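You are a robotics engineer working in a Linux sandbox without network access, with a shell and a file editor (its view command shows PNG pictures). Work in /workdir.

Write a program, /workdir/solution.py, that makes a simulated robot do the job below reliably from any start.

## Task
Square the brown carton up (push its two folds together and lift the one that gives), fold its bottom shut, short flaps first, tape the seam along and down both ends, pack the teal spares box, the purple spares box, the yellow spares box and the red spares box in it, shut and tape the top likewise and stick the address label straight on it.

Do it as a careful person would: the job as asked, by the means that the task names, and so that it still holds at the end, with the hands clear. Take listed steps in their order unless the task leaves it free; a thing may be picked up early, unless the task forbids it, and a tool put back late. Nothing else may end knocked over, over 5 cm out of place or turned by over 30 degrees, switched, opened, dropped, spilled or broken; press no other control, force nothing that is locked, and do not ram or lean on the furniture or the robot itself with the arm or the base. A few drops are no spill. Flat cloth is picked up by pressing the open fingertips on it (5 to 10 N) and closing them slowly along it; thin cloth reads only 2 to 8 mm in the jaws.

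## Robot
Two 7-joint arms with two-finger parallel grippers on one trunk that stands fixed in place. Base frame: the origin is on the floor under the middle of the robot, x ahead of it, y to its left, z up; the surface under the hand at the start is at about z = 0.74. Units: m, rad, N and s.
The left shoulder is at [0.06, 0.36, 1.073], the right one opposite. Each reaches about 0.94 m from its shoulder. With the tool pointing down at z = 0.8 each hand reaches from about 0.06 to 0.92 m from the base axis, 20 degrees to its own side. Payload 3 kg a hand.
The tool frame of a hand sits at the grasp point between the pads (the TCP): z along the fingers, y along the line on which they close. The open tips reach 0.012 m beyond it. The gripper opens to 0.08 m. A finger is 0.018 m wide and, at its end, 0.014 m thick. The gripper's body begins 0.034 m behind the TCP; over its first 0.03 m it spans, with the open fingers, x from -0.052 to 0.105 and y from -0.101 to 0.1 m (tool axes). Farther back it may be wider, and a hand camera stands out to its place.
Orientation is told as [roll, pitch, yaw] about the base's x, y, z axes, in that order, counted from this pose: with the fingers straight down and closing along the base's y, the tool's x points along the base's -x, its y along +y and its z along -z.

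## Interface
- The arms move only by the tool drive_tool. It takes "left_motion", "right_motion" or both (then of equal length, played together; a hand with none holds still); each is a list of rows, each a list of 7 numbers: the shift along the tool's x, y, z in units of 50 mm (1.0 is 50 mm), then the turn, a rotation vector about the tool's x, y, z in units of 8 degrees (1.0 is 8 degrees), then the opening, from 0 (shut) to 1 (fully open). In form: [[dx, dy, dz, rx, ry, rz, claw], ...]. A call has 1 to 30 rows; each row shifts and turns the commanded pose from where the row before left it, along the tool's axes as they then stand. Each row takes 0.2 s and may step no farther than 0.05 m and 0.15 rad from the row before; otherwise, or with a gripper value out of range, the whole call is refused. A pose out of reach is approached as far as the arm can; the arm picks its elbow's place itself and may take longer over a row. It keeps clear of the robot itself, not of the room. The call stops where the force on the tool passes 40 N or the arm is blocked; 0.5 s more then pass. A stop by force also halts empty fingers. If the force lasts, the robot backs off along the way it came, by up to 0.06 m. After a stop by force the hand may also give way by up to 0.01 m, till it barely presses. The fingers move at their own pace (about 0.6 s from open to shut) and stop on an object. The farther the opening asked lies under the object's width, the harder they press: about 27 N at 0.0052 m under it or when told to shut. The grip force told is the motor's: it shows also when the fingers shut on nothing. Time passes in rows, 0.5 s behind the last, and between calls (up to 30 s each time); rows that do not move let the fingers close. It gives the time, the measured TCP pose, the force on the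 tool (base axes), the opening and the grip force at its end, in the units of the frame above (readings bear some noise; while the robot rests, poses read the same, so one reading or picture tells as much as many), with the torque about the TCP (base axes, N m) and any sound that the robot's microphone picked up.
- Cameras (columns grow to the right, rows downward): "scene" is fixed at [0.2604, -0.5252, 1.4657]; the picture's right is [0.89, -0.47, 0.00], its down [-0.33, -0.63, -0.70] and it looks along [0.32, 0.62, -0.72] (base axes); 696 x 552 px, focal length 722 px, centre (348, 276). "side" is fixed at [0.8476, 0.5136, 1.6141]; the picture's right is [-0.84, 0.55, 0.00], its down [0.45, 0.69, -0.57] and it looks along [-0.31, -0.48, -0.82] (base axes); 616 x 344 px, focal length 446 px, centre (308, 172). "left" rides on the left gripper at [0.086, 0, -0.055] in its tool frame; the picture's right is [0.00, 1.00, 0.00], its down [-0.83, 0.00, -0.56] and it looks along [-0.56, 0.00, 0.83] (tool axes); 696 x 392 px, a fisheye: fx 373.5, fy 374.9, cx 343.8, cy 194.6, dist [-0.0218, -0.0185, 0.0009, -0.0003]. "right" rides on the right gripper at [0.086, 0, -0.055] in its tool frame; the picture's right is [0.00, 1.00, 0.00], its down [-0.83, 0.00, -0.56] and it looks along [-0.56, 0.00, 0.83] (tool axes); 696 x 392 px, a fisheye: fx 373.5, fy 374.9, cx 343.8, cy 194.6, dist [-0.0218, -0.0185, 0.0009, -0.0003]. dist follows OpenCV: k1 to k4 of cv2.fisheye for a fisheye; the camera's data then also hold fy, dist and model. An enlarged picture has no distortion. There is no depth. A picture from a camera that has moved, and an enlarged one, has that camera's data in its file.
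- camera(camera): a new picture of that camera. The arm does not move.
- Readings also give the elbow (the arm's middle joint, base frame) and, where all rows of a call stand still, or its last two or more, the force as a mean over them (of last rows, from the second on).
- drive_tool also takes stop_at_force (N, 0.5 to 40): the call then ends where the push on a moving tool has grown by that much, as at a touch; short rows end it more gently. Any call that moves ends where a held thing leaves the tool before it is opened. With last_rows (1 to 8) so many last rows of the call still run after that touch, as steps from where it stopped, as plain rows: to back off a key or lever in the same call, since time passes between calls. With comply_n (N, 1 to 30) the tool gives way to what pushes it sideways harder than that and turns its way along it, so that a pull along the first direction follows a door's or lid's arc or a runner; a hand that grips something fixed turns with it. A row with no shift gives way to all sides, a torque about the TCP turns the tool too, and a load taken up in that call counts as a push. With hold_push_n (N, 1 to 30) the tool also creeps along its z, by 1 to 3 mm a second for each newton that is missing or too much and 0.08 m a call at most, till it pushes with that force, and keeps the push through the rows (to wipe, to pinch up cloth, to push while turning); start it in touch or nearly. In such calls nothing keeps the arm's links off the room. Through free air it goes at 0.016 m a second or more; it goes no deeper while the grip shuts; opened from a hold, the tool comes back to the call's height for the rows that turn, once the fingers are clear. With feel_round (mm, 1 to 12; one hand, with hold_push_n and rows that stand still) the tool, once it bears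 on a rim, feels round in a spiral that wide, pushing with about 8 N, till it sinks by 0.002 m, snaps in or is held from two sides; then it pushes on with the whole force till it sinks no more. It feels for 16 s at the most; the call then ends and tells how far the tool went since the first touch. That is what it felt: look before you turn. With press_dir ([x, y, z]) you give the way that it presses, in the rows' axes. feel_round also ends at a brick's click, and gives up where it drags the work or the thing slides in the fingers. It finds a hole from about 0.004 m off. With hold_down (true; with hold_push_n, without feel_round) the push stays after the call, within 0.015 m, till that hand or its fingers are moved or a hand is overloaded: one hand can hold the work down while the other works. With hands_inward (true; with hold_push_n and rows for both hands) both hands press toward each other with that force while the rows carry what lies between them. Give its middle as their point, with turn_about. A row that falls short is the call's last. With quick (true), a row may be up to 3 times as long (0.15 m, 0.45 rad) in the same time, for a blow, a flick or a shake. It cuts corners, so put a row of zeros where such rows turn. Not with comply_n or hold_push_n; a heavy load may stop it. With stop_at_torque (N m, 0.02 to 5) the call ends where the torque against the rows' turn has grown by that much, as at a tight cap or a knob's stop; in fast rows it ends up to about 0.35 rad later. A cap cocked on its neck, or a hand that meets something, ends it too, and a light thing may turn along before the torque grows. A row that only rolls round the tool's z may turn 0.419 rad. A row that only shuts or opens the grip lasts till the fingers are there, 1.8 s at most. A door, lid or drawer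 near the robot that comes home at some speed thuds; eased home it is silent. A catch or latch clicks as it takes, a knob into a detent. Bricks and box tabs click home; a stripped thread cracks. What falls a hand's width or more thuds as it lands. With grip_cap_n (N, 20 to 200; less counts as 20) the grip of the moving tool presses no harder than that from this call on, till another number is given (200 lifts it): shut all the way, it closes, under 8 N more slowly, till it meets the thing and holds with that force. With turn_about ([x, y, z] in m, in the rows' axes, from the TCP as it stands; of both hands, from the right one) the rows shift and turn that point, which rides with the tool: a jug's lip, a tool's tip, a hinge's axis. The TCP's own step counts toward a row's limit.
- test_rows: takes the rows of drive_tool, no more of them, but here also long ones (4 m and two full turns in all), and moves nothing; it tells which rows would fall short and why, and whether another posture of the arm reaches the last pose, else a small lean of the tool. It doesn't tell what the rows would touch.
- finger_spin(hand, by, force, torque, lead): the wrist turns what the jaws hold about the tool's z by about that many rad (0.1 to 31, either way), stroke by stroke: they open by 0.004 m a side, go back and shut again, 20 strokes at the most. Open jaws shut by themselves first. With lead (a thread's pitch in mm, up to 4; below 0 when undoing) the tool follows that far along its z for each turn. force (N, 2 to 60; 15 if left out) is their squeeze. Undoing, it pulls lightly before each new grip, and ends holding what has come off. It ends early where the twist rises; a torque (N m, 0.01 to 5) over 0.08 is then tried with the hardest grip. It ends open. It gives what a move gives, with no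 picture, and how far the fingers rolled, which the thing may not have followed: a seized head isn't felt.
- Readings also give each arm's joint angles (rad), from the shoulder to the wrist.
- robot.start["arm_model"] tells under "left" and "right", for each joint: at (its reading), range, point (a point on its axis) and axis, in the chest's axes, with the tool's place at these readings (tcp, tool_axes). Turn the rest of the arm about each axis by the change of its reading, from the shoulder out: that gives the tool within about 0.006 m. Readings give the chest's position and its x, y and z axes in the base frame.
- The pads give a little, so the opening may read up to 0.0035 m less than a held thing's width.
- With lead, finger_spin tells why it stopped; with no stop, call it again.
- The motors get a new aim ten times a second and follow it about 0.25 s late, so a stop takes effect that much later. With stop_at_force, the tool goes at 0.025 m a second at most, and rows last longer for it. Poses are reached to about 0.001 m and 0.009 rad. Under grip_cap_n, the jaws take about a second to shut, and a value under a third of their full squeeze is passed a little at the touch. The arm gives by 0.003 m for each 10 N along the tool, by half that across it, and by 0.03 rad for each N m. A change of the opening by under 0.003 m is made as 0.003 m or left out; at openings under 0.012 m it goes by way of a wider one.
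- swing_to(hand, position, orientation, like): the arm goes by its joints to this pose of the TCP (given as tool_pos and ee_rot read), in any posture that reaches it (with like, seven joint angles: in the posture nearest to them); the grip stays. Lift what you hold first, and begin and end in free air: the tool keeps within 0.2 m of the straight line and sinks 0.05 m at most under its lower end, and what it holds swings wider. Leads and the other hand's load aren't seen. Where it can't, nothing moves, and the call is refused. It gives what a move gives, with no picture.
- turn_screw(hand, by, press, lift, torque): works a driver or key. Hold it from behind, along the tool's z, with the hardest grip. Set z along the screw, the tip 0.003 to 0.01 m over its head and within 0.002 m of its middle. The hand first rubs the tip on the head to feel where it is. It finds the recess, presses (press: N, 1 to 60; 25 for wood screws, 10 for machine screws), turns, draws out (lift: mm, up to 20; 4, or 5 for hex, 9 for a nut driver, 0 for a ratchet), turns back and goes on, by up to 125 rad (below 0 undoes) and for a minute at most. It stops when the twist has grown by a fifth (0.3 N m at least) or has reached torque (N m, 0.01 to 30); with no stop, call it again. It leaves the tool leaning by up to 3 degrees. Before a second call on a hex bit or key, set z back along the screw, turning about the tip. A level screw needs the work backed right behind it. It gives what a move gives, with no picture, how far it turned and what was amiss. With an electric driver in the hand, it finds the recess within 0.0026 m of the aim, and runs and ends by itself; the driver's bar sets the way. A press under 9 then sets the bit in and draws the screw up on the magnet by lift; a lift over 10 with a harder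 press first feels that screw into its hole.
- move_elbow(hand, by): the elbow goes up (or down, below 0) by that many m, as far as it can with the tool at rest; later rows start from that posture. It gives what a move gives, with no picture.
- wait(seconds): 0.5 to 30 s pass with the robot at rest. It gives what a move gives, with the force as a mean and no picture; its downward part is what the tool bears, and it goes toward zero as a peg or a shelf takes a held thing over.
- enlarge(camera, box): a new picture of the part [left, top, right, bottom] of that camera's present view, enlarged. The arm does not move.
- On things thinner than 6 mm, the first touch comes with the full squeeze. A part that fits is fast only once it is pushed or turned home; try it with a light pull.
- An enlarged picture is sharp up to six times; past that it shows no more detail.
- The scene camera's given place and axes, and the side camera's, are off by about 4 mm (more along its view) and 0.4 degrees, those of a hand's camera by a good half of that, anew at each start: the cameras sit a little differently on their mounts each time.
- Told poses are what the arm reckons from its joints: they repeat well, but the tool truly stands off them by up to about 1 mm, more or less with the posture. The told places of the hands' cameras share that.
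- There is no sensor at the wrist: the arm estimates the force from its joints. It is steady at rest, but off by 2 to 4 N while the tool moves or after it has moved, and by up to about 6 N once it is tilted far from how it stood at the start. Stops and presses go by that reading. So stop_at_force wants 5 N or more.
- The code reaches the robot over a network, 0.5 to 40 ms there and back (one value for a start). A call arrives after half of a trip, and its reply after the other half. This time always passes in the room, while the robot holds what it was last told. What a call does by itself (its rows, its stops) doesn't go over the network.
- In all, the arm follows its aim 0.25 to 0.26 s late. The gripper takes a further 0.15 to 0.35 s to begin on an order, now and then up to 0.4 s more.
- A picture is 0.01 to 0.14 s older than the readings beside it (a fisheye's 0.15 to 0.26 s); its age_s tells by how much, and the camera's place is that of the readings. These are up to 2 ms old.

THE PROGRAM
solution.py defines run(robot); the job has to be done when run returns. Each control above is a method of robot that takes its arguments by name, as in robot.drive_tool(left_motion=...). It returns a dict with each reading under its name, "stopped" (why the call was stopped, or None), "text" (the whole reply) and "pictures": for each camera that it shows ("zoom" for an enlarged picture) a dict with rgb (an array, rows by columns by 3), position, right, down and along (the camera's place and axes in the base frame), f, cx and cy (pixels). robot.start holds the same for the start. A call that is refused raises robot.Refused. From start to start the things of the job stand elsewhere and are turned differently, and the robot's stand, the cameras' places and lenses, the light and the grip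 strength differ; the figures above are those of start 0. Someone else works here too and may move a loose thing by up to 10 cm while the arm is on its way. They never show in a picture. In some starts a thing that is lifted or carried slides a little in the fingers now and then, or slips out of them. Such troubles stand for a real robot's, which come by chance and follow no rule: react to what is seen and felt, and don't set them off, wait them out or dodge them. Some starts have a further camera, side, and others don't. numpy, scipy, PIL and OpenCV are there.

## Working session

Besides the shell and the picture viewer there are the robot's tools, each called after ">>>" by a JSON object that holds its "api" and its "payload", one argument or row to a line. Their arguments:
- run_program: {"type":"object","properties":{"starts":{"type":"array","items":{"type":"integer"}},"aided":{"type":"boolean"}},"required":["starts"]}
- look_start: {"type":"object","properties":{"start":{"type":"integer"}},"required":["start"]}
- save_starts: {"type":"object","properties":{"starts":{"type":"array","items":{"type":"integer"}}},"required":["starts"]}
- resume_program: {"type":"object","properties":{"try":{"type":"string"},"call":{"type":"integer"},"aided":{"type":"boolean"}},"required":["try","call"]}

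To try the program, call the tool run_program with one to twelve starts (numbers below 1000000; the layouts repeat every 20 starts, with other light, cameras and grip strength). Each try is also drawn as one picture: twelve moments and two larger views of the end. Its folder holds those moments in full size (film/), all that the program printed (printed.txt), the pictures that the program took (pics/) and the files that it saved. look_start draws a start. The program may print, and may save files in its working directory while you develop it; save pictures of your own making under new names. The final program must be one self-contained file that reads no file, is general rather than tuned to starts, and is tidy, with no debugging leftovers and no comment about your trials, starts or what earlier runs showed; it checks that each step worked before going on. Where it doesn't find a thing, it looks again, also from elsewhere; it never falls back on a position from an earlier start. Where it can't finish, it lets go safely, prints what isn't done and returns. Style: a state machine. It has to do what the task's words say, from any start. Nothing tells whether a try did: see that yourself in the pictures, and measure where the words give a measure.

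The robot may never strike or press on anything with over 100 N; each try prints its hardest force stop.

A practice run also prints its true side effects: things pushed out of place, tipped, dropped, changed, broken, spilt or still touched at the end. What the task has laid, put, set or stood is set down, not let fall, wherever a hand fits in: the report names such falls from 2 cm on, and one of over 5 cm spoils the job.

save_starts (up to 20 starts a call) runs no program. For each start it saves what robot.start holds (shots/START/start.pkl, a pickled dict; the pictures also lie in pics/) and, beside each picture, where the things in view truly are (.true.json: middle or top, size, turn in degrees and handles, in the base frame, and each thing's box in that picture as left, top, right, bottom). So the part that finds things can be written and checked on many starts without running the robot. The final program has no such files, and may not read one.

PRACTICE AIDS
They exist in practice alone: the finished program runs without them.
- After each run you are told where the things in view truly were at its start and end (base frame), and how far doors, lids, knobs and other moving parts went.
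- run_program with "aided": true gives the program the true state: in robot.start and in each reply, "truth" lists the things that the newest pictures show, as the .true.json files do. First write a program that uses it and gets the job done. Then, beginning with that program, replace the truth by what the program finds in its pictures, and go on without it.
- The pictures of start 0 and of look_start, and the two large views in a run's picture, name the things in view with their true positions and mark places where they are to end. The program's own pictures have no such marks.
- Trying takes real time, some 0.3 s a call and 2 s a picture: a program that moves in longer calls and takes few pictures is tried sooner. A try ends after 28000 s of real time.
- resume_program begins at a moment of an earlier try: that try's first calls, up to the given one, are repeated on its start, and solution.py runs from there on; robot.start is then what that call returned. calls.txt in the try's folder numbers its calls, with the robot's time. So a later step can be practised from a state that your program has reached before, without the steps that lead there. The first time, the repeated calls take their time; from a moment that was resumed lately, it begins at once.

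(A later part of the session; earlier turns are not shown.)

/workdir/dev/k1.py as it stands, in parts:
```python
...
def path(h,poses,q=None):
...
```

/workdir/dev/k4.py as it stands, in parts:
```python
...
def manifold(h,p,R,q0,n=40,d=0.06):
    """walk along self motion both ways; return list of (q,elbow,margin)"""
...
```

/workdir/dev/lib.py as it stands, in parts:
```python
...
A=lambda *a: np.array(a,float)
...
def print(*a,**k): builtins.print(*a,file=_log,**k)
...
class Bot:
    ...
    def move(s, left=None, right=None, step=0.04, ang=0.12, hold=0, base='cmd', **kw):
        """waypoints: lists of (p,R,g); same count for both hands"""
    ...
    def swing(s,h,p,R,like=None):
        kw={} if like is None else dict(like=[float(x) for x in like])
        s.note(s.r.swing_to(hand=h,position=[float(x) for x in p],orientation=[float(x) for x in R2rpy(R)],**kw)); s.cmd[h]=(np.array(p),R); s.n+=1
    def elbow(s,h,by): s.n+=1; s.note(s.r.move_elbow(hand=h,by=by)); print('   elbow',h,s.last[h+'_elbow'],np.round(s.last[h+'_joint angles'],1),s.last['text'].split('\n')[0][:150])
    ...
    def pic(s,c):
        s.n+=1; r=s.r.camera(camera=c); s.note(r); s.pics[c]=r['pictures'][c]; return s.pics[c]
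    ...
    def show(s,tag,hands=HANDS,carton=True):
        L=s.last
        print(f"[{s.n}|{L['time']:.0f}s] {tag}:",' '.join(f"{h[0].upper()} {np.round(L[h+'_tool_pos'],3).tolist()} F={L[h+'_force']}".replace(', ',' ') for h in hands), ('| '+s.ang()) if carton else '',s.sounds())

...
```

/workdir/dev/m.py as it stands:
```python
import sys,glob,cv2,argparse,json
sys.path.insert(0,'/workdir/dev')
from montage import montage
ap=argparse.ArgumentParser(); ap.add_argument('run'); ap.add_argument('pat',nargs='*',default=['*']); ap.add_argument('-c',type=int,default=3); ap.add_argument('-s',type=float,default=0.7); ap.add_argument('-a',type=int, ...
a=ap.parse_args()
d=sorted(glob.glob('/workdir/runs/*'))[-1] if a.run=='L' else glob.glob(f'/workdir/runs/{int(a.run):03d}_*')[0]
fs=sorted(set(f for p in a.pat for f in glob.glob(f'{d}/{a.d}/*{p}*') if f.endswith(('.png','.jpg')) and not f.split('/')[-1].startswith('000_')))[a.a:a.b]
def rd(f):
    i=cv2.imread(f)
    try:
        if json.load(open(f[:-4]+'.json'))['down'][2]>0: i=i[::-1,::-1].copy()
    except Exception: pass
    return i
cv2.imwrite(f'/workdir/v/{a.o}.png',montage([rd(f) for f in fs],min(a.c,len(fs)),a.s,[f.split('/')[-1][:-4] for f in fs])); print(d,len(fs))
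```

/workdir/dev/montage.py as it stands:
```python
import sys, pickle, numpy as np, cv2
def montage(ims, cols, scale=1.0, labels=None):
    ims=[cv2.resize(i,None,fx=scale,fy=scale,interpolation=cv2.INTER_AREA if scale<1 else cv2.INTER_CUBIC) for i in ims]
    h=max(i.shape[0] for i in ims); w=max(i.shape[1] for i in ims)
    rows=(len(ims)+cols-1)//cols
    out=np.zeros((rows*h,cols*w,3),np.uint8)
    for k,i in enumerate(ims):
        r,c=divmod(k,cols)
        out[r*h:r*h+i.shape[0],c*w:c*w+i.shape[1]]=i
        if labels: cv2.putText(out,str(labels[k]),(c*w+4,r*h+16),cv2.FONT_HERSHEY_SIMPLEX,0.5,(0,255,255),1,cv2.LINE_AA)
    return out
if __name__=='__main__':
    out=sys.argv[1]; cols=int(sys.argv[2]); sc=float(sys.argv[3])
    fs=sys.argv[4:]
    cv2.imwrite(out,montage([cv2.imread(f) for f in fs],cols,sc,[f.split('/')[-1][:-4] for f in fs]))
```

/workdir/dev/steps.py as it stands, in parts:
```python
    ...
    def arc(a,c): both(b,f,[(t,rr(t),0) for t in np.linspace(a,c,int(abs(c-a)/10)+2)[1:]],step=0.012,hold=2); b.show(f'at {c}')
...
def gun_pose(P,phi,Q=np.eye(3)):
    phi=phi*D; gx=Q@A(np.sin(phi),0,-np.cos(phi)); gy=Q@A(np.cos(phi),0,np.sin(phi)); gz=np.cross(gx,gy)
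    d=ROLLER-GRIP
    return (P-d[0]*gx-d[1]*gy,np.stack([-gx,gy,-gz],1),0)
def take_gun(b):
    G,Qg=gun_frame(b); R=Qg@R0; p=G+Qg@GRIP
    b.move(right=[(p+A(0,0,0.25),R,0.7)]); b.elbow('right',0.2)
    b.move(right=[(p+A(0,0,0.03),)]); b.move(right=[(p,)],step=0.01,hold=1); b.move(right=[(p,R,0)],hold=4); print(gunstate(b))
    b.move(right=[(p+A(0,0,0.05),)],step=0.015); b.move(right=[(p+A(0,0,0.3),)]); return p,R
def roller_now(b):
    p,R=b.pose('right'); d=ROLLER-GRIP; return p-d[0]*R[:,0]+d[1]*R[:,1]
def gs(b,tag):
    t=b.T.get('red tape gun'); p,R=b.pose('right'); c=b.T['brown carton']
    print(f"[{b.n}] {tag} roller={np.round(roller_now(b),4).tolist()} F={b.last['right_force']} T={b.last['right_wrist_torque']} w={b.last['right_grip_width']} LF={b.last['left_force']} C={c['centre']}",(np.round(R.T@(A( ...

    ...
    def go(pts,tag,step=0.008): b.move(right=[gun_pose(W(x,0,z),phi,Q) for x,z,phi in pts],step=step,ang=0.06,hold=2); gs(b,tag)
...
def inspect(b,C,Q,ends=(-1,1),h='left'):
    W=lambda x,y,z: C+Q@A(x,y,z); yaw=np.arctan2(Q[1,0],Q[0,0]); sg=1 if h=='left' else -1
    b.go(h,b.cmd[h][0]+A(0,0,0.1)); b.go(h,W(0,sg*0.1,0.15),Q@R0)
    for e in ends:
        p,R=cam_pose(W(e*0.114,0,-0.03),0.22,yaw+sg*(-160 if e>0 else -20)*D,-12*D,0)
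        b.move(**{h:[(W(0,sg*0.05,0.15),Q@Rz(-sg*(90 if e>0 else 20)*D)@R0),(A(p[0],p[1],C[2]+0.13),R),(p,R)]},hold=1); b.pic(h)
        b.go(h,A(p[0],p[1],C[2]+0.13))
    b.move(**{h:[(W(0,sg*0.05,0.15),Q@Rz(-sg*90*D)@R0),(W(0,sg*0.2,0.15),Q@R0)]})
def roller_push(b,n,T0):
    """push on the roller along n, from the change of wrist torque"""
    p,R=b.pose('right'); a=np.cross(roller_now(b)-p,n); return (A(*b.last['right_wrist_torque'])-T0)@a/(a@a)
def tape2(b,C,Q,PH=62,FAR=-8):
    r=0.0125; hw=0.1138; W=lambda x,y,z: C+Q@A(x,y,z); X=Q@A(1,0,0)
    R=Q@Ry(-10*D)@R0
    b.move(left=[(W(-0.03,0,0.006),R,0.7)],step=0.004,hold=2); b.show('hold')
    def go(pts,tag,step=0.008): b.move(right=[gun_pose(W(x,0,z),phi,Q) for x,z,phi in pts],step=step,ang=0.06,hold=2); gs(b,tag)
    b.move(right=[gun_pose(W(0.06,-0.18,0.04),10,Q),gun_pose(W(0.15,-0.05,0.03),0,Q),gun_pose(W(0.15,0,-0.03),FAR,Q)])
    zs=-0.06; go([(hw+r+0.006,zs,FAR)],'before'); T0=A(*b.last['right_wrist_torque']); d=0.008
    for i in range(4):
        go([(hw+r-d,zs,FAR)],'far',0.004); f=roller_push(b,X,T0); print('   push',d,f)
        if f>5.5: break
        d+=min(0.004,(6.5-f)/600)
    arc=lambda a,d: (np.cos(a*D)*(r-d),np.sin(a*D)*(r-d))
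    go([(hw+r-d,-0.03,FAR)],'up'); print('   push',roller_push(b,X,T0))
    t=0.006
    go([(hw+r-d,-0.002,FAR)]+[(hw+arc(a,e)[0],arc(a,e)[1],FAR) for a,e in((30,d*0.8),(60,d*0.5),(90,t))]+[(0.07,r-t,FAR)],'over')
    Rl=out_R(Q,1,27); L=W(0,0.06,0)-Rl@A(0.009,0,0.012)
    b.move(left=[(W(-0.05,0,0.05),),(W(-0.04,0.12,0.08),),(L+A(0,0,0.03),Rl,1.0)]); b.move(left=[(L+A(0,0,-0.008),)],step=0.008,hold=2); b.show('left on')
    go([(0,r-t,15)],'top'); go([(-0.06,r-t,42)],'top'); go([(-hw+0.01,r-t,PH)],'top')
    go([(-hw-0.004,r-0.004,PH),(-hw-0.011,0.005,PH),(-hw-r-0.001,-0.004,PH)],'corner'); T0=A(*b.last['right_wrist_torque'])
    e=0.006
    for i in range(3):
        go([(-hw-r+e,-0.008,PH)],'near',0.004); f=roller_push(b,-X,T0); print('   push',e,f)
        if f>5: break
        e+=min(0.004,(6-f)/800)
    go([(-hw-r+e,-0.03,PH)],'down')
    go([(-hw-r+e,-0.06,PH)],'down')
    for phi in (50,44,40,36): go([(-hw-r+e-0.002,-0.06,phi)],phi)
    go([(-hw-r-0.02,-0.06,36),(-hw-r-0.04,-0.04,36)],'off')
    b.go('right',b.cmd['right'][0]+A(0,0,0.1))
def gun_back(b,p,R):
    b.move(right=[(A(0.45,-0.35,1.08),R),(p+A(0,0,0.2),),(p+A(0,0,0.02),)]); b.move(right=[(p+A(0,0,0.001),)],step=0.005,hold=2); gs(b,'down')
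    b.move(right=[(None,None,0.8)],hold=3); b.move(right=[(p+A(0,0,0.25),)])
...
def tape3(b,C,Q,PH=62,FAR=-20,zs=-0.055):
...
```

View /workdir/v/m.png

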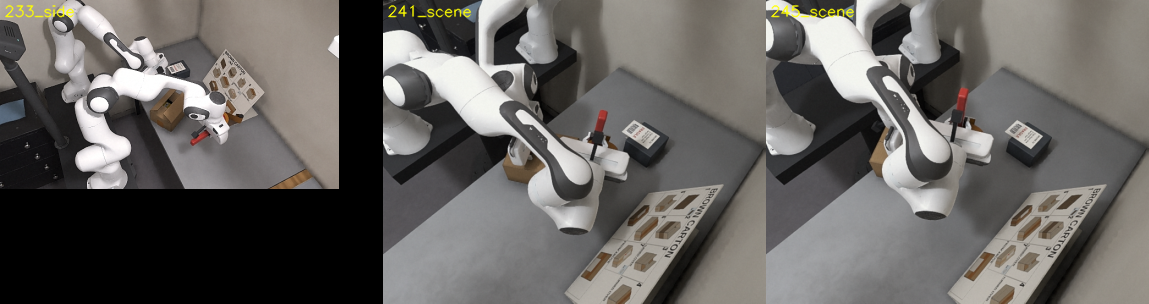

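```bash
cd /workdir; for n in 51 52 55; do dev/L $n | cut -c1-200; done; cat runs/061_start19/printed.txt | head
```

```text
== /workdir/runs/051_start19
  off left 0.010 0.00 []
[1|198s] hold: L [0.505 -0.105 0.938] F=[-2.9 -0.4 25.4] R [0.548 -0.469 1.069] F=[1.5 -0.5 -4.5] | rw=87.8 lw=87.8 bw=92.2 lb=90 rb=90 fb=90.3 bb=90.3 lt? rt=0 ft? bt? C=[0.496, -0.017, 0.871] yaw -1
[3] before roller=[0.6495, -0.0288, 0.8662] F=[2.2, 2.9, -3.1] T=[0.07, 0.2, 0.11] w=0.0218 LF=[-3.4, 0.0, 25.2] C=[0.496, -0.017, 0.871] [-59.0, 18.0, 1.0] 
[4] far roller=[0.6412, -0.0329, 0.8651] F=[4.2, 3.4, -2.8] T=[0.38, -0.45, -0.11] w=0.0218 LF=[-3.5, 0.0, 25.3] C=[0.496, -0.017, 0.871] [-59.0, 17.0, 1.0] 
   push 0.008 3.679075837205158
[5] far roller=[0.6405, -0.0335, 0.8648] F=[7.1, 4.1, -3.3] T=[0.55, -0.8, -0.05] w=0.0218 LF=[-3.5, -0.1, 25.4] C=[0.496, -0.017, 0.871] [-60.0, 17.0, 1.0] 
   push 0.012 5.648920931335916
[6] up roller=[0.6405, -0.0347, 0.8945] F=[5.6, 4.5, -3.5] T=[0.5, -0.88, -0.06] w=0.022 LF=[-3.6, -0.1, 25.4] C=[0.496, -0.017, 0.871] [-59.0, 17.0, 1.0] ['heard: rip']
   push 5.894033300003735
[7] over roller=[0.5934, -0.0576, 0.9358] F=[2.1, 3.1, -1.0] T=[0.17, 0.21, -0.02] w=0.0218 LF=[-3.2, -0.1, 25.2] C=[0.496, -0.017, 0.871] [-59.0, 17.0, 1.0] ['heard: rip']
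  off left 0.010 0.01 []
[9|220s] left on: L [0.506 -0.038 0.938] F=[-6.7 0.8 27.3] R [0.648 -0.03 1.13] F=[1.3 1.3 -1.7] | rw=87.6 lw=87.6 bw=92.4 lb=90 rb=90 fb=90 bb=90.1 lt=0 rt? ft? bt? C=[0.501, -0.029, 0.87] yaw -153.0
[11] top roller=[0.4292, -0.1394, 0.9341] F=[1.2, 1.3, -0.7] T=[0.07, 0.01, 0.11] w=0.0218 LF=[-5.6, 0.0, 26.5] C=[0.501, -0.029, 0.87] [-60.0, 18.0, 1.0] ['heard: snap']
[12] down roller=[0.4328, -0.1392, 0.9054] F=[0.4, 1.5, 7.2] T=[0.69, -1.32, 0.03] w=0.025 LF=[4.8, 1.6, 23.8] C=[0.506, -0.026, 0.87] [-54.0, 26.0, 2.0] 
[13] down roller=[0.4336, -0.1386, 0.878] F=[1.8, 2.0, 9.3] T=[0.87, -1.52, 0.16] w=0.0283 LF=[4.3, 2.2, 24.0] C=[0.506, -0.026, 0.87] [-52.0, 35.0, 2.0] 
  off right 0.005 0.06 []
[14] 50 roller=[0.4342, -0.1383, 0.8773] F=[0.3, 1.3, 10.5] T=[0.82, -1.56, -0.08] w=0.0295 LF=[4.3, 1.9, 24.0] C=[0.506, -0.026, 0.87] [-51.0, 37.0, 2.0] 
  off right 0.005 0.07 []
[15] 44 roller=[0.4359, -0.1381, 0.8771] F=[0.3, 0.0, 11.0] T=[0.97, -1.76, -0.01] w=0.0302 LF=[4.2, 1.9, 24.0] C=[0.506, -0.026, 0.87] [-50.0, 38.0, 2.0] 
  off right 0.006 0.07 []
[16] 40 roller=[0.4373, -0.1373, 0.8771] F=[-0.1, 1.9, 11.5] T=[1.07, -1.91, -0.09] w=0.0309 LF=[4.5, 1.5, 23.8] C=[0.506, -0.026, 0.87] [-50.0, 39.0, 2.0] 
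  off right 0.006 0.07 []
[17] 36 roller=[0.4371, -0.1365, 0.8763] F=[-0.4, 0.4, 15.2] T=[0.89, -2.17, -0.18] w=0.0319 LF=[4.7, 1.3, 23.6] C=[0.506, -0.026, 0.87] [-48.0, 41.0, 3.0] 
[18] off roller=[0.3861, -0.1626, 0.888] F=[1.9, 0.8, 3.1] T=[0.37, -0.41, 0.08] w=0.0303 LF=[3.5, 2.3, 24.5] C=[0.506, -0.026, 0.87] [-50.0, 39.0, 1.0] 
[21] down roller=[0.7515, -0.4648, 0.7778] F=[2.1, -1.7, -0.2] T=[0.06, -0.46, 0.04] w=0.0218 LF=[3.8, 2.8, 24.9] C=[0.505, -0.026, 0.87] [-62.0, 17.0, 3.0] 
== /workdir/runs/052_start19
  off left 0.008 0.00 []
[1|198s] hold: L [0.505 -0.105 0.938] F=[-3.8 0.0 23.9] R [0.548 -0.469 1.069] F=[1.5 -0.5 -4.5] | rw=87.8 lw=87.8 bw=92.2 lb=90 rb=90 fb=90.3 bb=90.3 lt? rt=0 ft? bt? C=[0.496, -0.017, 0.871] yaw -15
[3] before roller=[0.65, -0.028, 0.866] F=[3.2, 2.4, -2.4] T=[0.03, 0.12, 0.27] w=0.0218 LF=[-3.3, -0.6, 23.2] C=[0.496, -0.017, 0.871] [-59.0, 17.0, 1.0] 
[4] far roller=[0.6413, -0.0327, 0.8657] F=[4.9, 3.8, -2.7] T=[0.31, -0.48, 0.12] w=0.0218 LF=[-3.5, -0.7, 23.2] C=[0.496, -0.017, 0.871] [-59.0, 17.0, 1.0] 
   push 0.008 3.380026831672147
[5] far roller=[0.6407, -0.0334, 0.8654] F=[6.3, 4.8, -2.0] T=[0.48, -0.79, -0.01] w=0.0218 LF=[-3.6, -0.7, 23.3] C=[0.496, -0.017, 0.871] [-59.0, 17.0, 1.0] 
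   push 0.012 5.170202450930033
[6] far roller=[0.6394, -0.0343, 0.8651] F=[7.6, 5.1, -2.9] T=[0.55, -0.86, 0.05] w=0.0221 LF=[-3.7, -0.6, 23.4] C=[0.496, -0.017, 0.871] [-59.0, 18.0, 1.0] 
   push 0.014216329248449946 5.641544909936185
[7] up roller=[0.6389, -0.0353, 0.8946] F=[5.7, 4.1, -3.3] T=[0.54, -0.78, -0.09] w=0.0221 LF=[-3.6, -0.6, 23.5] C=[0.496, -0.017, 0.871] [-59.0, 18.0, 2.0] ['rip']
   push 5.2594592914489064
[8] over roller=[0.5926, -0.0574, 0.9355] F=[2.0, 3.0, 4.0] T=[0.01, 0.37, 0.01] w=0.0218 LF=[-3.0, -0.8, 23.1] C=[0.496, -0.017, 0.871] [-60.0, 17.0, 1.0] ['rip, rip, rip']
  off left 0.008 0.01 []
[10|221s] left on: L [0.506 -0.038 0.939] F=[-3.1 -0.3 27.4] R [0.648 -0.03 1.129] F=[2.2 1.6 5.1] | rw=87.7 lw=87.7 bw=92.3 lb=90.1 rb=90 fb=90.3 bb=90.3 lt=0 rt? ft? bt? C=[0.496, -0.018, 0.871] yaw
[11] top roller=[0.5321, -0.0873, 0.9353] F=[2.9, 2.9, 6.5] T=[0.15, -0.27, 0.06] w=0.0218 LF=[-3.8, -1.4, 27.7] C=[0.496, -0.018, 0.871] [-60.0, 18.0, 1.0] ['rip, rip, rip']
[12] top roller=[0.4785, -0.1159, 0.9335] F=[2.2, 1.7, 0.8] T=[0.16, -0.05, 0.05] w=0.0221 LF=[-3.9, -1.2, 27.7] C=[0.496, -0.018, 0.871] [-59.0, 18.0, 0.0] ['rip, rip, rip']
[13] top roller=[0.4397, -0.1347, 0.9333] F=[2.2, 2.5, 2.6] T=[0.29, -0.56, 0.0] w=0.022 LF=[-4.4, -0.7, 28.2] C=[0.496, -0.018, 0.871] [-59.0, 19.0, 1.0] ['rip, rip']
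[14] corner roller=[0.4169, -0.1468, 0.9201] F=[0.4, 0.9, -3.1] T=[-0.09, 0.63, 0.01] w=0.0218 LF=[-3.1, -1.6, 27.3] C=[0.496, -0.018, 0.871] [-59.0, 17.0, 0.0] 
[15] near roller=[0.4185, -0.1442, 0.9126] F=[-4.7, -0.6, -2.9] T=[-0.21, 1.06, 0.06] w=0.0221 LF=[-2.5, -1.6, 27.3] C=[0.496, -0.018, 0.871] [-60.0, 16.0, -0.0] ['rip']
   push 0.006 3.4227221185327115
[16] near roller=[0.4208, -0.1432, 0.9129] F=[-5.5, -1.8, -1.6] T=[-0.38, 1.01, -0.14] w=0.0224 LF=[-2.4, -1.7, 27.4] C=[0.497, -0.018, 0.871] [-59.0, 15.0, 0.0] 
   push 0.00922159735183411 3.651821685881881
[17] near roller=[0.424, -0.142, 0.9126] F=[-4.1, -2.2, -2.2] T=[-0.29, 1.03, -0.03] w=0.0229 LF=[-2.4, -1.5, 27.4] C=[0.497, -0.018, 0.871] [-60.0, 14.0, 0.0] ['rip']
   push 0.01215682024448176 3.4845560502830306
[18] down roller=[0.4265, -0.1403, 0.8898] F=[-5.4, -0.4, -1.9] T=[-0.46, 1.03, -0.13] w=0.0233 LF=[-2.4, -1.3, 27.4] C=[0.497, -0.018, 0.871] [-61.0, 13.0, 0.0] ['rip']
[19] down roller=[0.4265, -0.14, 0.8605] F=[-5.0, -0.8, -1.2] T=[-0.46, 1.09, -0.11] w=0.0233 LF=[-2.3, -1.4, 27.4] C=[0.497, -0.018, 0.871] [-61.0, 12.0, 0.0] 
[20] 50 roller=[0.429, -0.14, 0.8646] F=[0.1, 0.6, -3.6] T=[-0.13, 0.62, 0.02] w=0.0233 LF=[-2.7, -1.5, 27.3] C=[0.497, -0.018, 0.871] [-60.0, 12.0, 0.0] 
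[21] 44 roller=[0.426, -0.1415, 0.8644] F=[-5.5, -1.1, 0.8] T=[-0.43, 0.66, -0.05] w=0.0233 LF=[-2.1, -1.3, 27.1] C=[0.497, -0.018, 0.871] [-60.0, 12.0, 0.0] 
[22] 40 roller=[0.4242, -0.1423, 0.8645] F=[-9.1, -2.3, 3.7] T=[-0.48, 0.89, -0.2] w=0.0233 LF=[-0.1, -0.8, 26.5] C=[0.498, -0.017, 0.871] [-61.0, 12.0, -1.0] 
[23] 36 roller=[0.4222, -0.1422, 0.8655] F=[-13.3, -4.1, 9.2] T=[-0.51, 0.98, -0.22] w=0.0237 LF=[1.1, -0.6, 26.1] C=[0.498, -0.017, 0.871] [-61.0, 11.0, -1.0] 
[24] off roller=[0.3839, -0.1633, 0.8855] F=[1.6, 1.7, -3.7] T=[0.03, 0.38, -0.13] w=0.0235 LF=[-0.6, -0.3, 27.0] C=[0.498, -0.017, 0.871] [-61.0, 12.0, -1.0] 
[27] down roller=[0.7516, -0.4651, 0.7763] F=[1.6, -1.1, -1.1] T=[0.01, -0.19, 0.01] w=0.0218 LF=[-0.5, -0.3, 26.4] C=[0.498, -0.017, 0.871] [-60.0, 17.0, 2.0] ['snap']
== /workdir/runs/055_start19
[1] down roller=[0.4192, -0.1441, 0.8664] F=[-3.9, -1.6, -2.7] T=[-0.24, 0.96, -0.01] w=0.0222 LF=[-2.9, -1.3, 27.7] C=[0.496, -0.018, 0.871] [-60.0, 16.0, 0.0] ['rip', 'rip']
[2] rel roller=[0.4184, -0.1457, 0.8703] F=[1.5, 0.7, -2.8] T=[-0.01, 0.31, -0.06] w=0.0222 LF=[-3.2, -1.4, 27.7] C=[0.496, -0.018, 0.871] [-60.0, 16.0, 1.0] 
[3] (-0.002, -0.055, 36) roller=[0.4164, -0.1465, 0.8718] F=[1.3, 1.4, -3.3] T=[-0.02, 0.26, 0.01] w=0.0222 LF=[-3.0, -1.7, 27.7] C=[0.496, -0.018, 0.871] [-59.0, 16.0, 1.0] 
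[4] (0, -0.055, 36) roller=[0.4172, -0.1461, 0.8717] F=[0.2, 1.3, -3.0] T=[-0.08, 0.4, -0.05] w=0.0222 LF=[-3.0, -1.5, 27.8] C=[0.497, -0.018, 0.871] [-60.0, 16.0, -0.0] ['snap']
[5] (0.002, -0.055, 36) roller=[0.417, -0.1464, 0.8708] F=[-2.3, 1.2, -0.9] T=[-0.39, 0.58, -0.08] w=0.0222 LF=[-2.4, -1.7, 27.6] C=[0.497, -0.018, 0.871] [-60.0, 16.0, 0.0] 
[6] (0.004, -0.055, 36) roller=[0.4169, -0.1462, 0.8705] F=[-3.4, 0.2, -1.1] T=[-0.5, 0.79, -0.1] w=0.0222 LF=[-2.4, -1.6, 27.6] C=[0.497, -0.018, 0.871] [-60.0, 16.0, 0.0] 
[7] (0.006, -0.055, 36) roller=[0.4171, -0.1458, 0.8695] F=[-4.5, -1.0, -2.0] T=[-0.38, 0.96, -0.13] w=0.0222 LF=[-2.4, -1.6, 27.5] C=[0.497, -0.018, 0.871] [-59.0, 16.0, 0.0] 
[8] (0.008, -0.055, 36) roller=[0.4179, -0.1449, 0.8696] F=[-8.1, -2.0, 0.8] T=[-0.36, 1.11, -0.22] w=0.0224 LF=[-1.3, -1.9, 27.0] C=[0.497, -0.018, 0.871] [-60.0, 15.0, 0.0] 
[9] (0.011, -0.055, 36) roller=[0.4199, -0.1433, 0.8703] F=[-8.3, -2.6, 3.3] T=[-0.54, 1.05, -0.15] w=0.0224 LF=[-0.2, -1.6, 26.4] C=[0.497, -0.017, 0.871] [-60.0, 15.0, -0.0] 
[10] (0.008, -0.06, 36) roller=[0.4191, -0.1454, 0.8666] F=[-8.2, -2.1, 5.9] T=[-0.45, 0.83, -0.06] w=0.0224 LF=[0.0, -1.5, 26.4] C=[0.497, -0.017, 0.871] [-60.0, 15.0, 0.0] 
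[11] (0.008, -0.065, 36) roller=[0.4172, -0.1455, 0.8616] F=[-10.7, -4.3, 7.4] T=[-0.48, 0.9, -0.1] w=0.0227 LF=[0.2, -1.0, 26.2] C=[0.497, -0.017, 0.871] [-60.0, 15.0, -1.0] 
[12] off roller=[0.4016, -0.1533, 0.8707] F=[2.0, 3.0, -3.4] T=[0.08, 0.22, 0.05] w=0.0226 LF=[-1.5, 0.1, 27.2] C=[0.497, -0.017, 0.871] [-59.0, 15.0, -1.0] 
[13] off roller=[0.4014, -0.1542, 0.9205] F=[2.6, 1.8, -3.1] T=[0.09, 0.2, 0.04] w=0.0226 LF=[-1.2, -0.6, 26.7] C=[0.498, -0.017, 0.871] [-60.0, 14.0, -1.0] 
[14] off roller=[0.4019, -0.1548, 0.9716] F=[1.7, 2.4, -3.9] T=[0.16, 0.26, 0.03] w=0.0226 LF=[-1.5, -0.3, 27.0] C=[0.498, -0.017, 0.871] [-60.0, 14.0, -1.0] 
[15] off roller=[0.4009, -0.1542, 1.0214] F=[0.8, 2.7, -2.0] T=[-0.02, 0.24, 0.02] w=0.0226 LF=[-1.4, -0.5, 27.0] C=[0.498, -0.017, 0.871] [-60.0, 15.0, -2.0] 
```

```bash
cd /workdir; python3 dev/m.py L '*' -d film -c 3 -s 0.8 -a 3 -b 12
```

```text
/workdir/runs/061_start19 9
```

View /workdir/v/m.png

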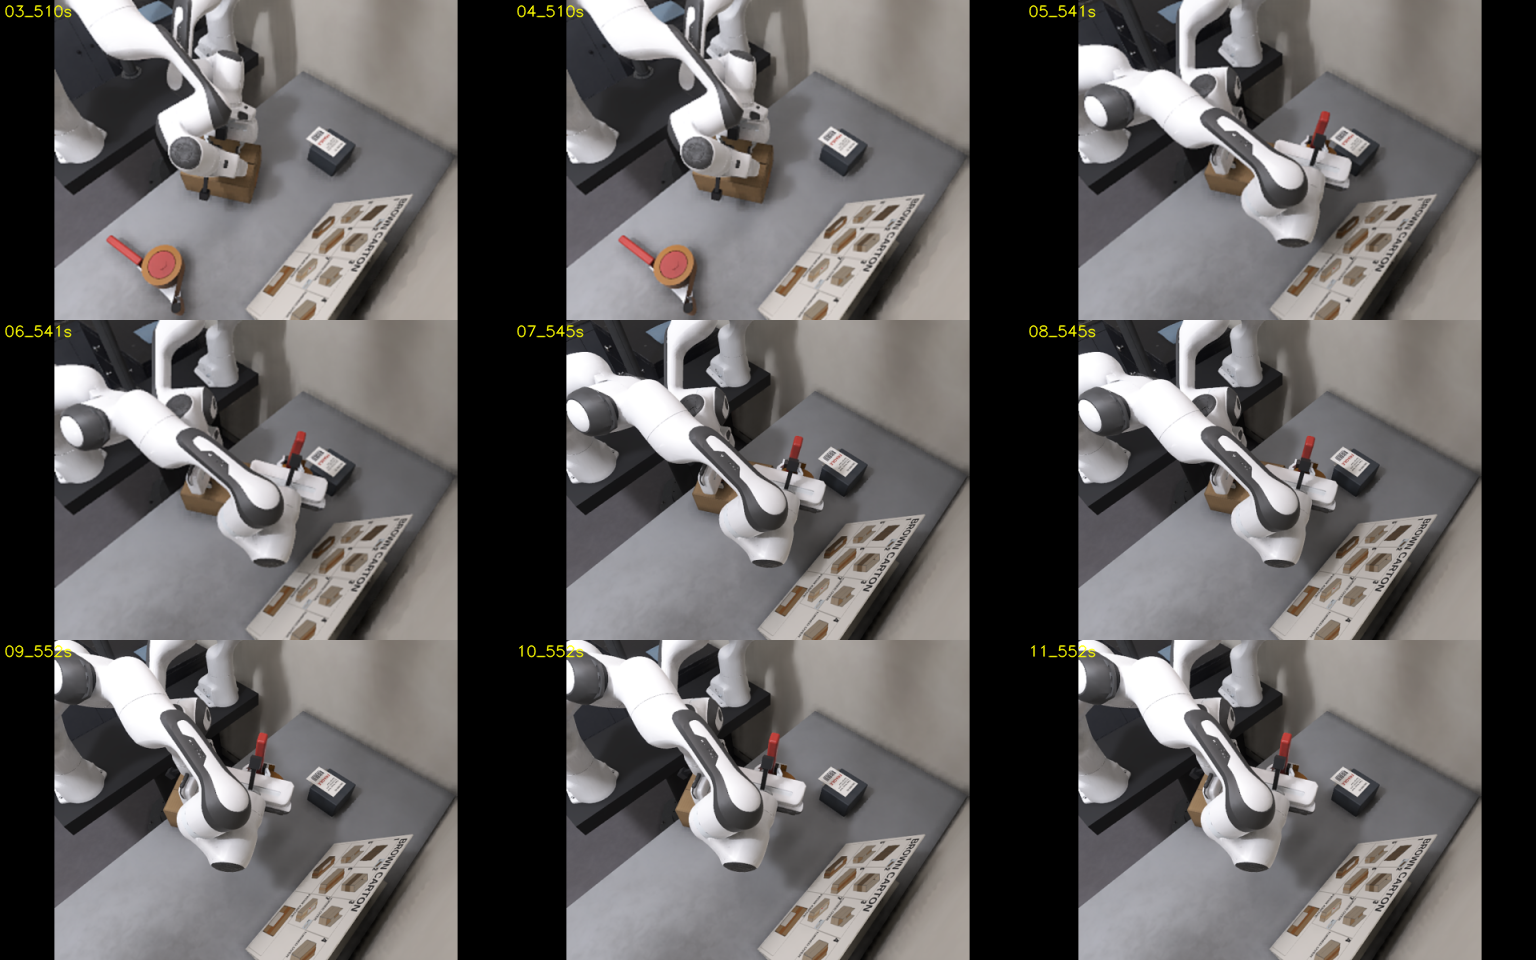

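```bash
cd /workdir; cat > /tmp/k5.py <<'E'
import sys; sys.path.insert(0,'/workdir/dev')
from k4 import *
C,Q=A(0.5355,-0.092,0.8455),Rz(27*D); W=lambda x,y,z: C+Q@A(x,y,z)
for x,y,z,phi in ((0.06,-0.18,0.04,10),(0.126,0,-0.055,-8),(0.07,0,0.01,-5),(-0.06,0,0.01,42),(-0.126,0,-0.055,62)):
    p,R,_=gun_pose(W(x,y,z),phi,Q)
    o=[m for m in manifold('right',p,R,A(-0.5,0.9,0.7,1.4,1,1.3,0),n=30,d=0.1) if m[2]>0.1 and m[1][2]>1.0]
    o.sort(key=lambda m:m[1][1])
    print((x,y,z,phi)); 
    for m in o[::max(1,len(o)//5)]: print('   ',np.round(m[0],2),np.round(m[1],2),round(m[2],2))
E
python3 /tmp/k5.py
```

```text
(0.06, -0.18, 0.04, 10)
    [-0.95  1.56  1.57  1.46  0.01  1.52  1.39] [ 0.31 -0.57  1.07] 0.16
    [-0.86  1.15  1.19  1.44  0.47  1.61  1.1 ] [ 0.31 -0.54  1.17] 0.58
    [-0.51  0.81  0.56  1.39  0.95  1.87  0.87] [ 0.32 -0.46  1.24] 0.92
    [-0.06  0.74 -0.09  1.36  1.28  2.11  0.76] [ 0.33 -0.39  1.25] 0.99
    [ 0.34  0.87 -0.73  1.35  1.66  2.38  0.74] [ 0.34 -0.32  1.23] 0.74
    [ 0.58  1.17 -1.23  1.39  2.19  2.67  0.86] [ 0.35 -0.26  1.17] 0.45
(0.126, 0, -0.055, -8)
    [-0.45  1.62  1.42  1.18  0.06  1.31  1.54] [ 0.38 -0.42  1.05] 0.11
    [-0.32  1.31  0.99  1.15  0.58  1.41  1.32] [ 0.38 -0.4   1.11] 0.42
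    [-0.04  1.09  0.41  1.11  1.1   1.63  1.16] [ 0.38 -0.34  1.15] 0.64
    [ 0.28  1.05 -0.14  1.09  1.53  1.86  1.11] [ 0.37 -0.29  1.16] 0.67
    [ 0.56  1.16 -0.68  1.11  1.97  2.09  1.15] [ 0.35 -0.24  1.14] 0.57
    [ 0.76  1.39 -1.13  1.15  2.5   2.29  1.29] [ 0.34 -0.2   1.1 ] 0.34
(0.07, 0, 0.01, -5)
    [-0.73  1.61  1.54  1.61 -0.03  1.16  1.62] [ 0.35 -0.51  1.06] 0.11
    [-0.63  1.16  1.19  1.59  0.55  1.26  1.29] [ 0.35 -0.47  1.17] 0.57
    [-0.28  0.8   0.62  1.54  1.06  1.55  1.06] [ 0.34 -0.39  1.24] 0.93
    [ 0.18  0.71 -0.01  1.51  1.39  1.81  0.98] [ 0.32 -0.31  1.26] 1.02
    [ 0.63  0.81 -0.64  1.51  1.74  2.09  0.98] [ 0.31 -0.24  1.24] 0.91
    [ 0.93  1.12 -1.16  1.55  2.23  2.4   1.11] [ 0.3  -0.17  1.18] 0.61
(-0.06, 0, 0.01, 42)
    [-1.56  1.55  1.43  2.6  -0.06  1.01  0.74] [ 0.14 -0.68  1.07] 0.17
    [-1.49  0.97  1.47  2.57  0.55  1.15  0.24] [ 0.16 -0.62  1.24] 0.47
    [-1.22  0.31  1.22  2.5   1.01  1.59 -0.13] [ 0.18 -0.45  1.37] 0.54
    [-0.42  0.13  0.4   2.48  1.12  1.78 -0.22] [ 0.18 -0.38  1.38] 0.56
    [ 0.36  0.13 -0.38  2.47  1.16  1.86 -0.25] [ 0.18 -0.35  1.38] 0.57
    [ 1.1   0.28 -1.14  2.46  1.25  2.03 -0.31] [ 0.18 -0.29  1.37] 0.58
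(-0.126, 0, -0.055, 62)
    [-1.84  1.41  1.1   2.78 -0.23  1.11  0.13] [ 0.05 -0.69  1.09] 0.26
    [-1.66  1.05  1.16  2.78  0.2   1.1  -0.23] [ 0.11 -0.66  1.2 ] 0.26
    [-1.22  0.49  0.97  2.73  0.74  1.38 -0.71] [ 0.19 -0.51  1.33] 0.31
    [-0.4   0.28  0.23  2.69  0.93  1.63 -0.9 ] [ 0.22 -0.41  1.36] 0.35
    [ 0.38  0.31 -0.51  2.67  1.02  1.8  -1.  ] [ 0.23 -0.34  1.35] 0.37
    [ 1.05  0.68 -1.11  2.63  1.17  2.18 -1.17] [ 0.24 -0.2   1.3 ] 0.41
```

```bash
cd /workdir; python3 - <<'E'
s=open('dev/steps.py').read()
s=s.replace("""    b.move(right=[gun_pose(W(0.06,-0.18,0.04),10,Q),gun_pose(W(0.15,-0.05,0.03),0,Q),gun_pose(W(0.15,0,-0.03),FAR,Q)])
    go([(hw+r+0.006,zs,FAR)],'before')""","""    g=gun_pose(W(0.06,-0.18,0.04),10,Q); b.move(right=g); b.swing('right',g[0],g[1],[-0.8,1.0,1.05,1.43,0.6,1.65,1.05]); print(b.last['right_joint angles'],b.last['right_elbow'])
    b.move(right=[gun_pose(W(0.15,-0.05,0.03),0,Q),gun_pose(W(0.15,0,-0.03),FAR,Q)])
    go([(hw+r+0.006,zs,FAR)],'before')""")
s=s.replace("""    go([(hw+r-d,-0.03,FAR)],'up'); print('   push',roller_push(b,X,T0))
    t=0.006
    go([(hw+r-d,-0.002,FAR)]+[(hw+arc(a,e)[0],arc(a,e)[1],p) for a,e,p in((30,d*0.8,FAR),(60,d*0.6,FAR+4),(90,t,FAR+8))]+[(0.07,r-t,-5)],'over')""","""    for z in (-0.047,-0.039,-0.03,-0.015): go([(hw+r-d,z,FAR)],'up'); print('   push',roller_push(b,X,T0))
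    t=0.006
    go([(hw+r-d,0,FAR),(hw+r-d-0.002,0.006,FAR),(hw-0.002,r-0.002,FAR),(hw-0.012,r-0.003,FAR),(hw-0.025,r-t,FAR),(0.07,r-t,-5)],'over')""")
s=s.replace("""print(f"[{b.n}] {tag} roller={np.round(roller_now(b),4).tolist()} F={b.last['right_force']} T={b.last['right_wrist_torque']} w={b.last['right_grip_width']} LF={b.last['left_force']} C={c['centre']}",""","""print(f"[{b.n}] {tag} roller={np.round(roller_now(b),4).tolist()} F={b.last['right_force']} T={b.last['right_wrist_torque']} w={b.last['right_grip_width']} el={np.round(b.last['right_elbow'],2).tolist()} C={c['centre']}".replace(', ',' '),""")
open('dev/steps.py','w').write(s)
E
```

```text
(no output)
```

>>> {"api": "resume_program", "payload": {
  "try": "060_start19",
  "call": 192,
  "aided": true
}}

```text
start 19: the program crashed; ended at 539 s after 4 calls; force stops 0; side effects: spares back top is still touched; spares front top is still touched; sc gun is still touched; picture: runs/062_start19/film.png
truly, at the start (base frame, m): brown carton middle [0.573, -0.035, 0.742], turned -90.0 degrees; teal spares box middle [0.604, 0.352, 0.76], turned 169.0 degrees; brown carton inside top [0.528, -0.035, 0.823], turned -90.0 degrees; purple spares box middle [0.569, 0.201, 0.761], turned 141.0 degrees; yellow spares box middle [0.436, 0.169, 0.756], turned 78.0 degrees; red spares box middle [0.763, 0.076, 0.752], turned 166.0 degrees; address label middle [0.73, 0.215, 0.815], turned -90.0 degrees; brown carton back wall middle [0.573, -0.195, 0.751], turned to 178.0 degrees (shut 90.0, open 0.0); brown carton back top flap middle [0.664, -0.195, 0.751], turned to 0.0 degrees (shut 90.0, open 0.0); brown carton back bottom flap middle [0.482, -0.195, 0.751], turned to 0.0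 degrees (shut 90.0, open 0.0); brown carton front top flap middle [0.664, -0.035, 0.742], turned to 0.0 degrees (shut 90.0, open 0.0); brown carton left wall middle [0.573, -0.005, 0.748], turned to 2.0 degrees (shut 90.0, open 0.0); brown carton left top flap middle [0.66, -0.005, 0.748], turned to 0.0 degrees (shut 90.0, open 0.0); red tape gun middle [0.604, -0.441, 0.769], turned 10.0 degrees; brown carton front bottom flap middle [0.482, -0.035, 0.742], turned to 0.0 degrees (shut 90.0, open 0.0); brown carton left bottom flap middle [0.486, -0.005, 0.748], turned to 0.0 degrees (shut 90.0, open 0.0)
truly, at the end (base frame, m): brown carton middle [0.495, -0.021, 0.792], turned 29.0 degrees; yellow spares box middle [0.52, -0.061, 0.801], turned -151.0 degrees; address label middle [0.73, 0.215, 0.815], turned -90.0 degrees; brown carton left top flap middle [0.473, -0.126, 0.839], turned to 90.0 degrees (shut 90.0, open 0.0); brown carton back top flap middle [0.557, -0.127, 0.843], turned to 90.3 degrees (shut 90.0, open 0.0); brown carton front top flap middle [0.514, -0.057, 0.843], turned to 90.3 degrees (shut 90.0, open 0.0); red tape gun middle [0.699, -0.209, 1.033], turned 29.0 degrees; brown carton right top flap middle [0.598, -0.058, 0.839], turned to 90.0 degrees (shut 90.0, open 0.0); brown carton left wall middle [0.438, -0.146, 0.792], turned to 89.0 degrees (shut 90.0, open 0.0); brown carton back wall middle [0.576, -0.163, 0.792], turned to 91.0 degrees (shut 90.0, open 0.0); brown carton right bottom flap middle [0.598, -0.058, 0.745], turned to 89.7 degrees (shut 90.0, open 0.0); brown carton right wall middle [0.633, -0.038, 0.792], turned to 89.0 degrees (shut 90.0, open 0.0); carton leaflet middle [0.974, -0.135, 0.873], turned -90.0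 degrees; label feeder middle [0.756, 0.215, 0.777], turned -90.0 degrees
truly, parts that move: brown carton back wall turns from 90 (shut) to 0 (open) degrees: 178 at the start, 91 to 178 on the way, 91 at the end; brown carton back top flap turns from 90 (shut) to 0 (open) degrees: 0 at the start, 0 to 90.3 on the way, 90.3 at the end; brown carton back bottom flap turns from 90 (shut) to 0 (open) degrees: 0 at the start, 0 to 0 on the way, 0 at the end; brown carton front top flap turns from 90 (shut) to 0 (open) degrees: 0 at the start, 0 to 90.3 on the way, 90.3 at the end; brown carton left wall turns from 90 (shut) to 0 (open) degrees: 2 at the start, 2 to 89 on the way, 89 at the end; brown carton left top flap turns from 90 (shut) to 0 (open) degrees: 0 at the start, 0 to 90 on the way, 90 at the end; brown carton front bottom flap turns from 90 (shut) to 0 (open) degrees: 0 at the start, 0 to 0 on the way, 0 at the end; brown carton left bottom flap turns from 90 (shut) to 0 (open) degrees: 0 at the start, 0 to 0 on the way, 0 at the end
Traceback (most recent call last):
  File "solution.py", line 4, in run
    try: exp.main(exp.Bot(robot))
         ~~~~~~~~^^^^^^^^^^^^^^^^
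  File "/workdir/dev/exp.py", line 6, in main
    tape3(b,C,Q,FAR=-8); gun_back(b,p,R); inspect(b,C,Q); b.pic('scene'); b.show('end')
    ~~~~~^^^^^^^^^^^^^^
  File "/workdir/dev/steps.py", line 308, in tape3
    g=gun_pose(W(0.06,-0.18,0.04),10,Q); b.move(right=g); b.swing('right',g[0],g[1],[-0.8,1.0,1.05,1.43,0.6,1.65,1.05]); print(b.last['right_joint angles'],b.last['right_elbow'])
                                                          ~~~~~~~^^^^^^^^^^^^^^^^^^^^^^^^^^^^^^^^^^^^^^^^^^^^^^^^^^^^^^
  File "/workdir/dev/lib.py", line 74, in swing
    s.note(s.r.swing_to(hand=h,position=[float(x) for x in p],orientation=[float(x) for x in R2rpy(R)],**kw)); s.cmd[h]=(np.array(p),R); s.n+=1
           ~~~~~~~~~~~~^^^^^^^^^^^^^^^^^^^^^^^^^^^^^^^^^^^^^^^^^^^^^^^^^^^^^^^^^^^^^^^^^^^^^^^^^^^^^^^^^^^^^
Refused: it found no way there; nothing moved
```

```bash
cd /workdir; dev/L | cut -c1-220; python3 dev/m.py L -c 4 -s 0.55 -a 1
```

```text
== /workdir/runs/062_start19
[2|535s] hold: L [0.51 -0.108 0.858] F=[-0.3 -1.3 14.4] R [0.562 -0.465 1.069] F=[0.6 -0.5 -3.7] | rw=89 lw=89 bw=91 lb? rb=89.7 fb? bb? lt=90 rt=90 ft=90.3 bt=90.3 C=[0.495, -0.021, 0.792] yaw 29.0 tilt 90 Traceback (most recent call last):
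  File "/workdir/dev/m.py", line 14, in <module>
    cv2.imwrite(f'/workdir/v/{a.o}.png',montage([rd(f) for f in fs],min(a.c,len(fs)),a.s,[f.split('/')[-1][:-4] for f in fs])); print(d,len(fs))
                                        ~~~~~~~^^^^^^^^^^^^^^^^^^^^^^^^^^^^^^^^^^^^^^^^^^^^^^^^^^^^^^^^^^^^^^^^^^^^^^^^^^^^^^
  File "/workdir/dev/montage.py", line 4, in montage
    h=max(i.shape[0] for i in ims); w=max(i.shape[1] for i in ims)
ValueError: max() iterable argument is empty
```

View /workdir/v/m.png

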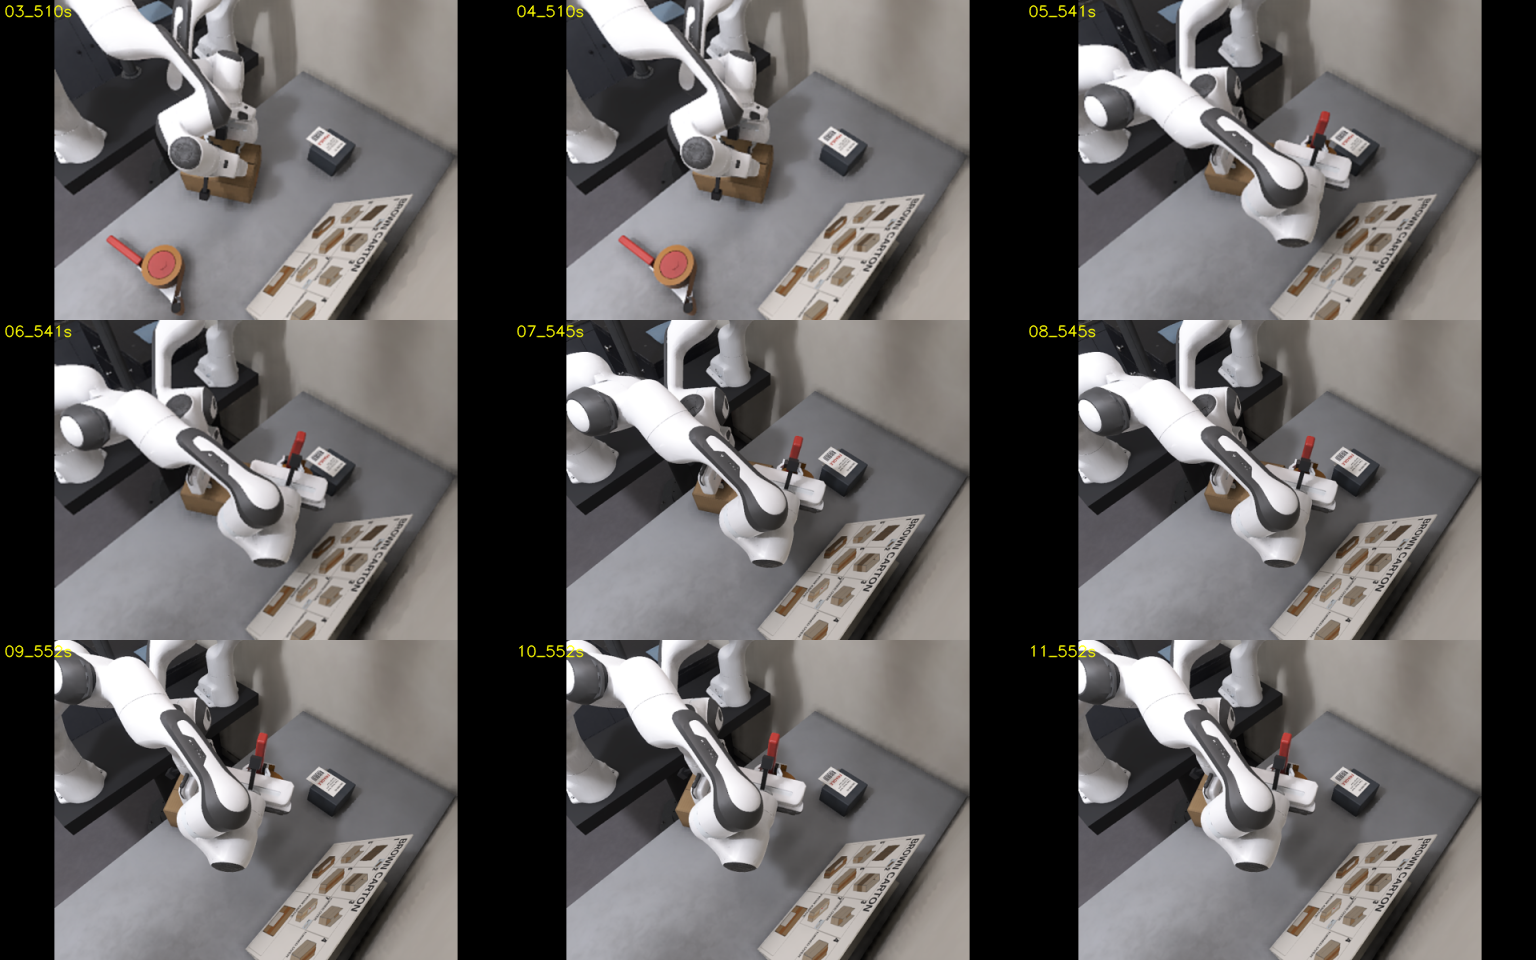

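```bash
cd /workdir; python3 - <<'E'
s=open('dev/steps.py').read()
s=s.replace("""b.move(right=g); b.swing('right',g[0],g[1],[-0.8,1.0,1.05,1.43,0.6,1.65,1.05]); print""","""b.move(right=g); print""")
s=s.replace("""b.move(right=[(p+A(0,0,0.25),R,0.7)]); b.elbow('right',0.2)""","""b.move(right=[(p+A(0,0,0.25),R,0.7)])""")
s+='''
def ready(b,h):
    s=1 if h=='left' else -1
    print(h,np.round(b.last[h+'_joint angles'],1),b.last[h+'_elbow'])
    b.swing(h,A(0.56,s*0.3,1.05),R0,[s*0.3,0.3,-s*0.4,2.0,s*0.1,0.9,0]); print('  ->',np.round(b.last[h+'_joint angles'],1),b.last[h+'_elbow'],b.last['time'])
'''
open('dev/steps.py','w').write(s)
E
cat > dev/exp.py <<'E'
from steps import *
def main(b):
    b.T['red tape gun']=dict(centre=(0.604,-0.441,0.769),yaw=10)
    b.go('right',A(0.5,-0.35,1.05),R0); ready(b,'right'); b.trace=('right',)
    p,R=take_gun(b); b.trace=()
    C,Q=A(0.5355,-0.092,0.8455),Rz(29*D)
    tape3(b,C,Q,FAR=-8); gun_back(b,p,R); inspect(b,C,Q); b.pic('scene'); b.show('end')
E
```

```text
(no output)
```

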